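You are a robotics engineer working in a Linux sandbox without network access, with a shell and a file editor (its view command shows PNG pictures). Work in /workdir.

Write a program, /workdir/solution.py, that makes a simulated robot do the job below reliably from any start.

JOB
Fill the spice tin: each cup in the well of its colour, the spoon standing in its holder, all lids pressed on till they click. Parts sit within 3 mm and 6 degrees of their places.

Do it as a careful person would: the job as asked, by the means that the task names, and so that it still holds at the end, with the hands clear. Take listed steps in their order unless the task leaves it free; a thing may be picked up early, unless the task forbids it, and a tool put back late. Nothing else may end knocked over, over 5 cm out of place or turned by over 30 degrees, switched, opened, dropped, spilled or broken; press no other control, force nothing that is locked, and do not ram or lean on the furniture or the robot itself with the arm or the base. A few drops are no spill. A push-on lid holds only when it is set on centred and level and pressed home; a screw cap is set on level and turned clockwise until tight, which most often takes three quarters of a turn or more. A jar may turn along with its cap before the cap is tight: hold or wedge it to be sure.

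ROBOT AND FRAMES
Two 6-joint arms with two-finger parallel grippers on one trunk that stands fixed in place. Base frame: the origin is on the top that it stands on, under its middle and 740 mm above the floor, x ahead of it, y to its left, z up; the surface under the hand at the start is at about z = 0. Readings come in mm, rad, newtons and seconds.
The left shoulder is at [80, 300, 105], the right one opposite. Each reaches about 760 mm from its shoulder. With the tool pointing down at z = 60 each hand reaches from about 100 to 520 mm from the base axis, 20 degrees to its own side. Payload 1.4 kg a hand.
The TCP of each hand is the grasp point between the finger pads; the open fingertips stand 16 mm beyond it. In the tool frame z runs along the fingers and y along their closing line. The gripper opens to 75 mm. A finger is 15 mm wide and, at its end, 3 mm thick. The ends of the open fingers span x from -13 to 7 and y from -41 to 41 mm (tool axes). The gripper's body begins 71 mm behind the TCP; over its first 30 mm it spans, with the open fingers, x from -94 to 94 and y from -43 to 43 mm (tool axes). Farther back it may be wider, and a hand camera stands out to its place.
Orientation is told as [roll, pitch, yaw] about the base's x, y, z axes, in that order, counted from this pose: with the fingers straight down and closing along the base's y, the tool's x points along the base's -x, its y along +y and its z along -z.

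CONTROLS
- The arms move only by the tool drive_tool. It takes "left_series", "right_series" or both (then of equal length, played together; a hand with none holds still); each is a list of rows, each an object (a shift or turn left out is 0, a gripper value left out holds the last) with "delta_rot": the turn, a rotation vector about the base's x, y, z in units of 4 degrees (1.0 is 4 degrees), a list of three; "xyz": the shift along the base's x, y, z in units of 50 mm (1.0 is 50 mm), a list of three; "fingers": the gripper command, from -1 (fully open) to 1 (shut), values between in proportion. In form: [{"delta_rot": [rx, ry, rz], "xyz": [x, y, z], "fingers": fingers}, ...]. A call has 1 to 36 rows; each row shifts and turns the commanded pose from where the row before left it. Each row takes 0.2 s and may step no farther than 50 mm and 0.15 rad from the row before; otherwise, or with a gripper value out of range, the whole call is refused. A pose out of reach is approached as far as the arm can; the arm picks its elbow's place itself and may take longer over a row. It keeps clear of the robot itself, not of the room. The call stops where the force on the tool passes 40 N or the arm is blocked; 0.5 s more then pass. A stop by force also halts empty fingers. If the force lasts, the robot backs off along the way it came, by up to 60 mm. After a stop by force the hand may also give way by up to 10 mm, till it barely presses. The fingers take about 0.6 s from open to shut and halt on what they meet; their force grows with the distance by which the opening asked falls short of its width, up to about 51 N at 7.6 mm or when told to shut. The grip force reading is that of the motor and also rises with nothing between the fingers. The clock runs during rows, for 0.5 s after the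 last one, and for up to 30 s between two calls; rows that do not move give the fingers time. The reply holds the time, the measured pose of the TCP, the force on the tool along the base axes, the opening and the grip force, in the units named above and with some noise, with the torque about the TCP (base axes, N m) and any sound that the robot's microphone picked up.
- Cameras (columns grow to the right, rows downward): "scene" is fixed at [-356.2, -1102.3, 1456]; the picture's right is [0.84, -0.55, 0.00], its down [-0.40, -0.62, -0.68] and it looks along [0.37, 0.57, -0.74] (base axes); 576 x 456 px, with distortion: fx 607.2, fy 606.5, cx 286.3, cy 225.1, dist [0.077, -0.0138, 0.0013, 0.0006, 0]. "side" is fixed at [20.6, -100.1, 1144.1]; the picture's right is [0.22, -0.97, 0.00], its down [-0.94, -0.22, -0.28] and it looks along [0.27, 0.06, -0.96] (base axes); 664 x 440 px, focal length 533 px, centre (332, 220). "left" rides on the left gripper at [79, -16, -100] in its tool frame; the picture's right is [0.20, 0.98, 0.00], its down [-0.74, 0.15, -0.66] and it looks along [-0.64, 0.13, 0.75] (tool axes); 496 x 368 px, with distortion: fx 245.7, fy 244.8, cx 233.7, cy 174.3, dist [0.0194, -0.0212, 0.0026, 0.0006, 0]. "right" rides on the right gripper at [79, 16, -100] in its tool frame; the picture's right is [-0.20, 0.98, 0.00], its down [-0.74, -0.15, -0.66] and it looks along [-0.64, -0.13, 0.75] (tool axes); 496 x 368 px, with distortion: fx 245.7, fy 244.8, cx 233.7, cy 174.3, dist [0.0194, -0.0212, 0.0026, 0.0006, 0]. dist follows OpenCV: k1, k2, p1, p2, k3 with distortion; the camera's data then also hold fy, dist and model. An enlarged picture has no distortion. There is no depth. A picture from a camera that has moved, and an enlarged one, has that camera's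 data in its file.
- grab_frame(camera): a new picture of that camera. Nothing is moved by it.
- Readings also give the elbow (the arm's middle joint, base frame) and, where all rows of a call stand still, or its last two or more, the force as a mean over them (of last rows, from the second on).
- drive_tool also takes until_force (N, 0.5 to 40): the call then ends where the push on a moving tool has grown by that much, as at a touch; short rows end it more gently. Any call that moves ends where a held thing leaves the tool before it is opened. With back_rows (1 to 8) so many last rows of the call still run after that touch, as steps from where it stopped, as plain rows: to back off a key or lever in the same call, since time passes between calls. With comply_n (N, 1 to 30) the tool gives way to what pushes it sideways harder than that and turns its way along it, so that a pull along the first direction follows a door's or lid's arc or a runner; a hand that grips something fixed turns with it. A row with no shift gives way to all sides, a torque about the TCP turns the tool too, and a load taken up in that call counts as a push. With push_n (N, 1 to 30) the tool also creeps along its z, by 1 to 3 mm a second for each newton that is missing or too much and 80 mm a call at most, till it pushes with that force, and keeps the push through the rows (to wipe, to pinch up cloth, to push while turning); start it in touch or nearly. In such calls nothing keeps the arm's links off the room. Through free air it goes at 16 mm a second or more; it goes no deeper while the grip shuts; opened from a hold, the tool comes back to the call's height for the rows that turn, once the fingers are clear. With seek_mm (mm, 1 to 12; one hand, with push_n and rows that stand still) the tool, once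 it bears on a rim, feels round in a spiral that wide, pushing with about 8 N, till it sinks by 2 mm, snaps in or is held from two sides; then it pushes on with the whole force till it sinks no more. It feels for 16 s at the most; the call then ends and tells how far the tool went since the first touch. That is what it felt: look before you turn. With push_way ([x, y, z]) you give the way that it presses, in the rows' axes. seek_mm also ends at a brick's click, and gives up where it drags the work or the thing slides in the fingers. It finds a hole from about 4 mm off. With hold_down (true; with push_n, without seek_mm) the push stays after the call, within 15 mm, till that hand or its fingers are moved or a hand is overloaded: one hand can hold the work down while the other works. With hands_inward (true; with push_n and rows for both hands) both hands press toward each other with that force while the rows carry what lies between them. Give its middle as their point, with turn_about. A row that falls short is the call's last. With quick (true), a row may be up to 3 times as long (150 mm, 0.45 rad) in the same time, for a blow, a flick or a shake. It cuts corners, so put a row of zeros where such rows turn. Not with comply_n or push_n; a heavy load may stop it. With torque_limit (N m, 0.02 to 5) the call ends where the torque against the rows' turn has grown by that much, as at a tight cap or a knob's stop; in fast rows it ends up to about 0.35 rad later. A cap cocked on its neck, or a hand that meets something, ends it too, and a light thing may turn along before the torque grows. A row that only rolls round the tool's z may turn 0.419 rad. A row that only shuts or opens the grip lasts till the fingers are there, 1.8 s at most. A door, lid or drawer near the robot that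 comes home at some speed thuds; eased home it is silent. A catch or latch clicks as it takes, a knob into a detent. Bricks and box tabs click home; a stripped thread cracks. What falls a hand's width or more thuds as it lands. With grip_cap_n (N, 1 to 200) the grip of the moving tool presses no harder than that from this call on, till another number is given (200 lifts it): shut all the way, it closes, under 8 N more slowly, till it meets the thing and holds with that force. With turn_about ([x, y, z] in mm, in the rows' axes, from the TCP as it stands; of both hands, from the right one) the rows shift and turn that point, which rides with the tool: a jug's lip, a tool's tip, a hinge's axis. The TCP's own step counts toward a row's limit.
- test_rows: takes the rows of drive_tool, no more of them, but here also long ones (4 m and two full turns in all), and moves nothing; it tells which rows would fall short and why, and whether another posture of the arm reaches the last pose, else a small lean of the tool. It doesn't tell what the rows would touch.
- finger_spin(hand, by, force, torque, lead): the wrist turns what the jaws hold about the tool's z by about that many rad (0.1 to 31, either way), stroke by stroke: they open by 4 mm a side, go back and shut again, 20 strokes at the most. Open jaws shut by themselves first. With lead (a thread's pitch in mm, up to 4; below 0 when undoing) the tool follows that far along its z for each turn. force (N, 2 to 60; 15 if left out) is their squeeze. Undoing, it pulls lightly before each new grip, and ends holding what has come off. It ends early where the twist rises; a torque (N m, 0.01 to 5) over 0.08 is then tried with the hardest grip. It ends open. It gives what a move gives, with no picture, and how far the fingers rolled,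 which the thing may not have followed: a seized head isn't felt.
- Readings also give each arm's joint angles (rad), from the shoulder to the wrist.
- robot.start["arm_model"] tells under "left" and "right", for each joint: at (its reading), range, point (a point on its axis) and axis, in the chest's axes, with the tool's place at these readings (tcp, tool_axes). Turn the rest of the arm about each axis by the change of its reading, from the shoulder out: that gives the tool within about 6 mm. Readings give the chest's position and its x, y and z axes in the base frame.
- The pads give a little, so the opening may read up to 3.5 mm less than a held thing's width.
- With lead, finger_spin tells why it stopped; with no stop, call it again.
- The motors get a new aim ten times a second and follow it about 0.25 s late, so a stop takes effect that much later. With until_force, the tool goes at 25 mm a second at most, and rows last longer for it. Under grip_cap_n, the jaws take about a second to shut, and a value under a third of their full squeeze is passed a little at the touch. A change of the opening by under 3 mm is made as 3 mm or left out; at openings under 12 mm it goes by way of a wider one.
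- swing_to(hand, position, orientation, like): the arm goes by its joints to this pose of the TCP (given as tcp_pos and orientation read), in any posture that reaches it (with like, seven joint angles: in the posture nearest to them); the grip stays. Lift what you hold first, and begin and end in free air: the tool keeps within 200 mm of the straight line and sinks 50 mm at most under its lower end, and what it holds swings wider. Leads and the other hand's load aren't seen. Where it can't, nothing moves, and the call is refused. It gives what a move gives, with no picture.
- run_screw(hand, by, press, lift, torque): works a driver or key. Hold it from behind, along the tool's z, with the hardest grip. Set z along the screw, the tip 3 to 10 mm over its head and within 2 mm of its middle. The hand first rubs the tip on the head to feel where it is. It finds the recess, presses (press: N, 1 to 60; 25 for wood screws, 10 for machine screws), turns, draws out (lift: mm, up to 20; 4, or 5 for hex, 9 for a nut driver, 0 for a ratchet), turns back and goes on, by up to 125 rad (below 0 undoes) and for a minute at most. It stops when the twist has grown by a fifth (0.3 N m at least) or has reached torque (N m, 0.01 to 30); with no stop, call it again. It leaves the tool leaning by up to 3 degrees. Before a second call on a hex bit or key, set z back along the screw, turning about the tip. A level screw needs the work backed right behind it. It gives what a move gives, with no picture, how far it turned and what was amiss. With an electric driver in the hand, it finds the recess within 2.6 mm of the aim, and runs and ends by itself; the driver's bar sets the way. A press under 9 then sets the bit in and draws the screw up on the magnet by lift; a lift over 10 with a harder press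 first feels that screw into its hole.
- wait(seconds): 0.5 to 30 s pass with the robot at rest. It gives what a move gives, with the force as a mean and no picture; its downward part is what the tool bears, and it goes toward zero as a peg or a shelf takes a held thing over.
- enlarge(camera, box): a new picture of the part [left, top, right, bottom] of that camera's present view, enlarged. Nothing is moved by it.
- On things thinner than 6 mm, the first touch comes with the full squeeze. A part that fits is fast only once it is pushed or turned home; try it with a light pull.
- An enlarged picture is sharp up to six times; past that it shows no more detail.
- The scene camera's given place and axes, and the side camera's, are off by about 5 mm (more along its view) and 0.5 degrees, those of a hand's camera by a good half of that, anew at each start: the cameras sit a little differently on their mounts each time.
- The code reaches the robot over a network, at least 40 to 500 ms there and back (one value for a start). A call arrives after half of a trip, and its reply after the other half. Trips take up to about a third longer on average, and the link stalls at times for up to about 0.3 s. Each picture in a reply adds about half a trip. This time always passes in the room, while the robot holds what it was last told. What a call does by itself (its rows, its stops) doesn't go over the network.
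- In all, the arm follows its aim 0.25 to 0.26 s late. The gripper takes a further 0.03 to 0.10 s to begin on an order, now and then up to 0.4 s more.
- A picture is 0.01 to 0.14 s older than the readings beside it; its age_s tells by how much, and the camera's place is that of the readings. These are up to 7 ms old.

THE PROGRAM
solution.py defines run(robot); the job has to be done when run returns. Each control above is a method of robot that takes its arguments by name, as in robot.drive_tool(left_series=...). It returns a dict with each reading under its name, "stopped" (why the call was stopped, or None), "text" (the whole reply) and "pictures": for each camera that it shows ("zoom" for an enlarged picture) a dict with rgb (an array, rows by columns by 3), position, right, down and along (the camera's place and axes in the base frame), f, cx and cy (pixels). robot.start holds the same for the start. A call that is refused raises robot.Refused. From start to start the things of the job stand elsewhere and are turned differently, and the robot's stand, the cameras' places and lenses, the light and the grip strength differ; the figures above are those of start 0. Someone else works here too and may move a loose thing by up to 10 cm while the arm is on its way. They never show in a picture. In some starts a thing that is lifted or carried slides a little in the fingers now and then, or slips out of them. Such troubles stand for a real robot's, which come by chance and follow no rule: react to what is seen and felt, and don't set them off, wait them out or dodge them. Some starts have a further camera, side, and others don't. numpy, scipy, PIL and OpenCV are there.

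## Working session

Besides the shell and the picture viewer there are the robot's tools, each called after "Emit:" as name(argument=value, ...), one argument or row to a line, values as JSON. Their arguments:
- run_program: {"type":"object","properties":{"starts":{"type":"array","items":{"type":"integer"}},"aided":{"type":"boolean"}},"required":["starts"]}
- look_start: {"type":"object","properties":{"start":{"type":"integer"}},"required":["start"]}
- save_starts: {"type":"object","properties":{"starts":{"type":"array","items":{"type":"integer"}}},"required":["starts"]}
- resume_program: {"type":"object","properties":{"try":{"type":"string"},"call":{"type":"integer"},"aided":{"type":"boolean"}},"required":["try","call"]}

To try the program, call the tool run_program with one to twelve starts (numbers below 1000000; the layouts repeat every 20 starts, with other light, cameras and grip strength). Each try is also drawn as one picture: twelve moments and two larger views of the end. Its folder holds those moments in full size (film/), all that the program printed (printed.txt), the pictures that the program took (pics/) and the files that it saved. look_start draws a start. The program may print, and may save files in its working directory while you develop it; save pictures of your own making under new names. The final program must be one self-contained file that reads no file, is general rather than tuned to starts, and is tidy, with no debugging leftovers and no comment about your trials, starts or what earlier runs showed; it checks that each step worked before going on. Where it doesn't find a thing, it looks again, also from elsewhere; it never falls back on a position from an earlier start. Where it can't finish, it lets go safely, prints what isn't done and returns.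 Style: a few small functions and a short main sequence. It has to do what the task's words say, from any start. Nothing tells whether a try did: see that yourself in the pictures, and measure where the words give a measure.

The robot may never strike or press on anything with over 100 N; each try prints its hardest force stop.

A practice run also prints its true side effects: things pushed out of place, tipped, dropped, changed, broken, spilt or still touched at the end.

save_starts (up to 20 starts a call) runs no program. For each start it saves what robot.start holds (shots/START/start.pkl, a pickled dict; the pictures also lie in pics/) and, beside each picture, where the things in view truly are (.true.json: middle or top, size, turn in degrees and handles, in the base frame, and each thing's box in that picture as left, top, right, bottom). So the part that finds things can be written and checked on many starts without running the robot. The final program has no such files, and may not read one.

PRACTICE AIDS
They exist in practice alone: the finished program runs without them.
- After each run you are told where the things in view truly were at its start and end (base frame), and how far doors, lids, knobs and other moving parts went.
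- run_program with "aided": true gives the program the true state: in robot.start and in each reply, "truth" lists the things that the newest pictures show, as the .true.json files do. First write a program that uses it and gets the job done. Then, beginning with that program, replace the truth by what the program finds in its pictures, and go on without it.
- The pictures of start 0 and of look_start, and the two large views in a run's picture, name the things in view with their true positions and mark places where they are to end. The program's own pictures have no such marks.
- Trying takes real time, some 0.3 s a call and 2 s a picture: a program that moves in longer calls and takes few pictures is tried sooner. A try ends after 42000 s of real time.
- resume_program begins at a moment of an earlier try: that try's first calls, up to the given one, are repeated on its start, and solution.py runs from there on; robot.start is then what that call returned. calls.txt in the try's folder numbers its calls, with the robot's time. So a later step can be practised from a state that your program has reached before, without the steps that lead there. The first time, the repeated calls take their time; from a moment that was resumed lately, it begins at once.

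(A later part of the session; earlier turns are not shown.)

View /workdir/pics/m1.jpg

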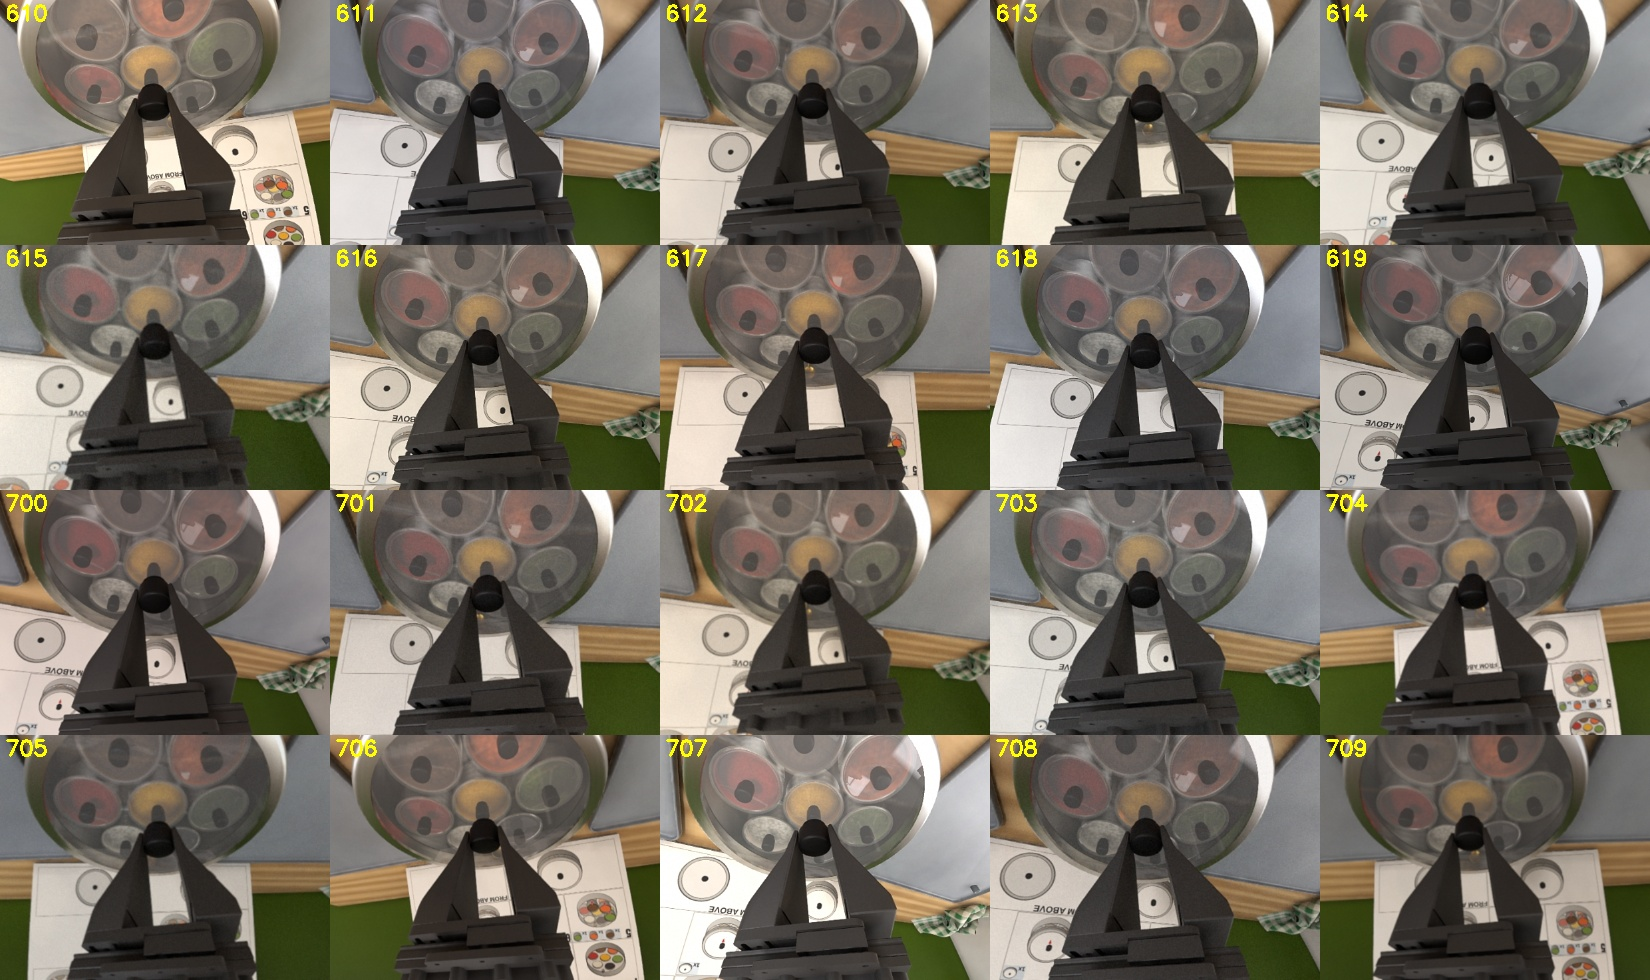

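```bash
cd /workdir && grep -n -v "drive_tool$\|grab_frame$" runs/065_start708/calls.txt | cut -c1-200 | head -30; cat runs/065_start708/printed.txt | cut -c1-200; ls runs/065_start708/film; cat mont.py | head -20
```

```text
56:56 104.3 s enlarge
59:59 110.7 s enlarge
62:62 116.0 s enlarge
66:66 121.0 s enlarge
71:71 130.8 s enlarge
75:75 139.8 s enlarge
79:79 145.6 s enlarge
80:80 146.1 s enlarge
91:91 170.9 s enlarge
92:92 171.5 s enlarge
96:96 175.1 s enlarge
97:97 175.6 s enlarge
101:101 181.0 s enlarge
107:107 196.6 s enlarge
111:111 201.6 s enlarge
114:114 206.8 s enlarge
121:121 219.8 s enlarge
125:125 228.7 s enlarge
128:128 234.7 s enlarge
132:132 241.7 s enlarge
135:135 247.6 s enlarge
139:139 253.3 s enlarge
148:148 272.9 s enlarge
152:152 284.1 s enlarge
155:155 289.5 s enlarge
159:159 297.1 s enlarge
163:163 302.6 s enlarge
168:168 310.8 s enlarge
171:171 316.2 s enlarge
175:175 324.0 s enlarge
Trouble with the turmeric cup: the turmeric is not where it was
Trouble with the lid of the mustard cup: the lid is not where it was
Trouble with the lid of the chilli cup: the lid is not where it was
Trouble with the lid of the chilli cup: there is no way to move the lid
Trouble with the lid of the fennel cup: stopped in row 1 (left hand): the force on the tool passed its limit at 40 N (the readings are from after the stop); the commanded pose is now the measured one
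The tin is filled and closed.
00_0s.png
01_56s.png
02_110s.png
03_194s.png
04_306s.png
05_475s.png
06_696s.png
07_863s.png
08_1068s.png
09_1385s.png
10_1706s.png
11_2045s.png
import sys, cv2, numpy as np
# usage: mont.py out cols scale files...
out,cols,scale=sys.argv[1],int(sys.argv[2]),float(sys.argv[3])
ims=[cv2.imread(f) for f in sys.argv[4:]]
h=max(i.shape[0] for i in ims);w=max(i.shape[1] for i in ims)
l=[]
for f,i in zip(sys.argv[4:],ims):
    c=np.zeros((h,w,3),np.uint8);c[:i.shape[0],:i.shape[1]]=i
    c=cv2.resize(c,None,fx=scale,fy=scale,interpolation=cv2.INTER_AREA if scale<1 else cv2.INTER_CUBIC)
    cv2.putText(c,f.split('/')[-1][:-4],(3,14),0,0.45,(0,255,255),1)
    l.append(c)
while len(l)%cols: l.append(np.zeros_like(l[0]))
cv2.imwrite(out,np.vstack([np.hstack(l[k:k+cols]) for k in range(0,len(l),cols)]),[cv2.IMWRITE_JPEG_QUALITY,92])
```

View /workdir/runs/065_start708/film.png

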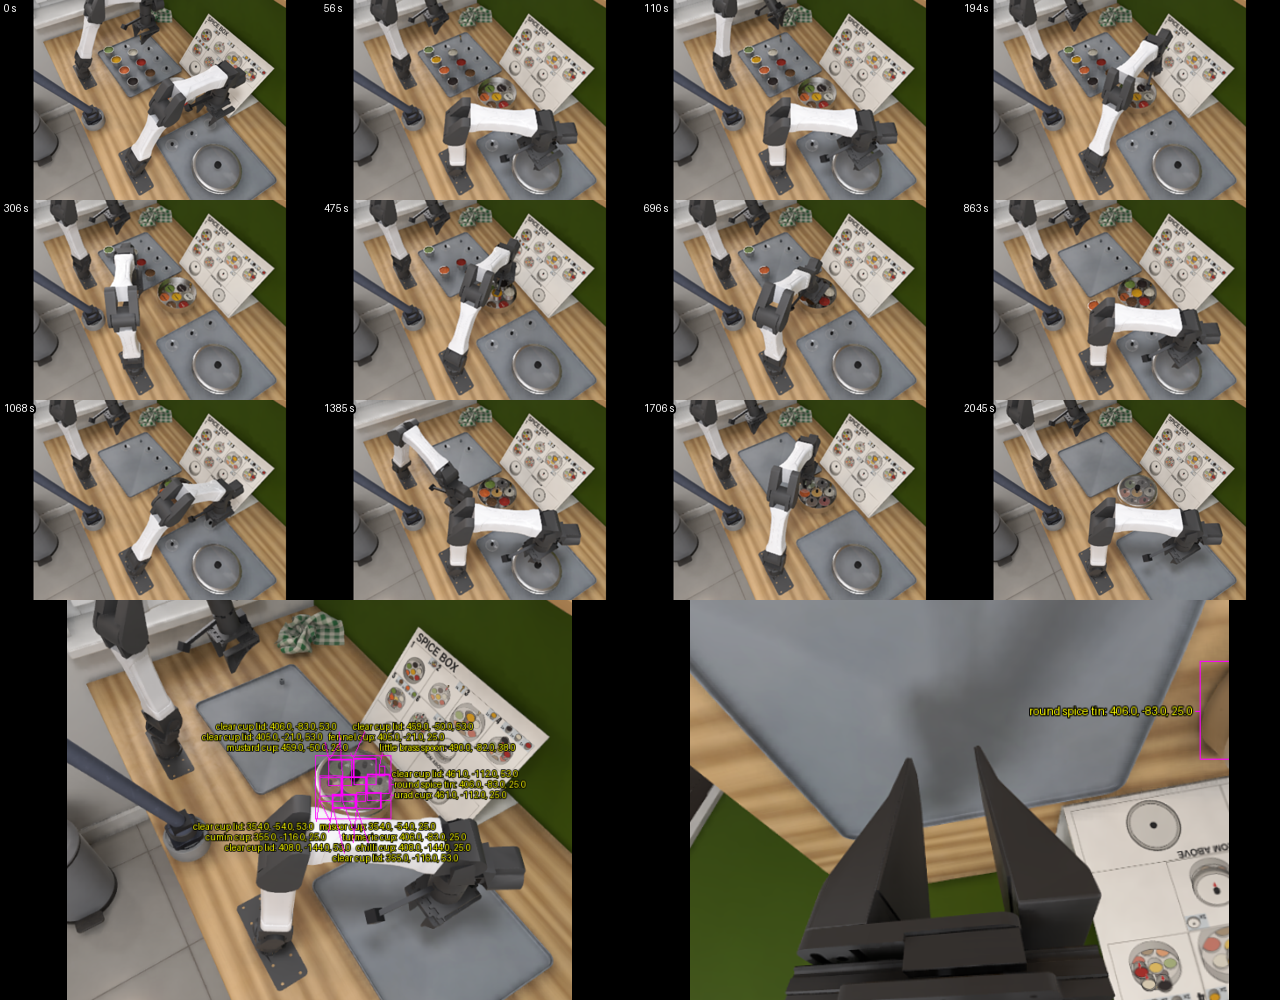

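```bash
cd /workdir && cmp solution.py runs/065_start709/solution.py && cmp solution.py runs/064_start610/solution.py && echo "identical to tested"; grep -n "^import\|^from" solution.py; echo "--"; grep -n "print(" solution.py; echo "--"; grep -n -i "truth\|pickle\|imwrite\|imread\|np\.load\|np\.save\|[^_a-z.]open(\|debug\|aided\|trial" solution.py
```

```text
identical to tested
2:import collections
3:import copy
4:import itertools
6:import cv2
7:import numpy as np
8:from scipy.ndimage import gaussian_filter1d
9:from scipy.spatial.transform import Rotation
--
1643:        print(f"Trouble with {label}: {trouble}")
1679:    print("Not done: " + ", ".join(undone) if undone else "The tin is filled and closed.")
--
```

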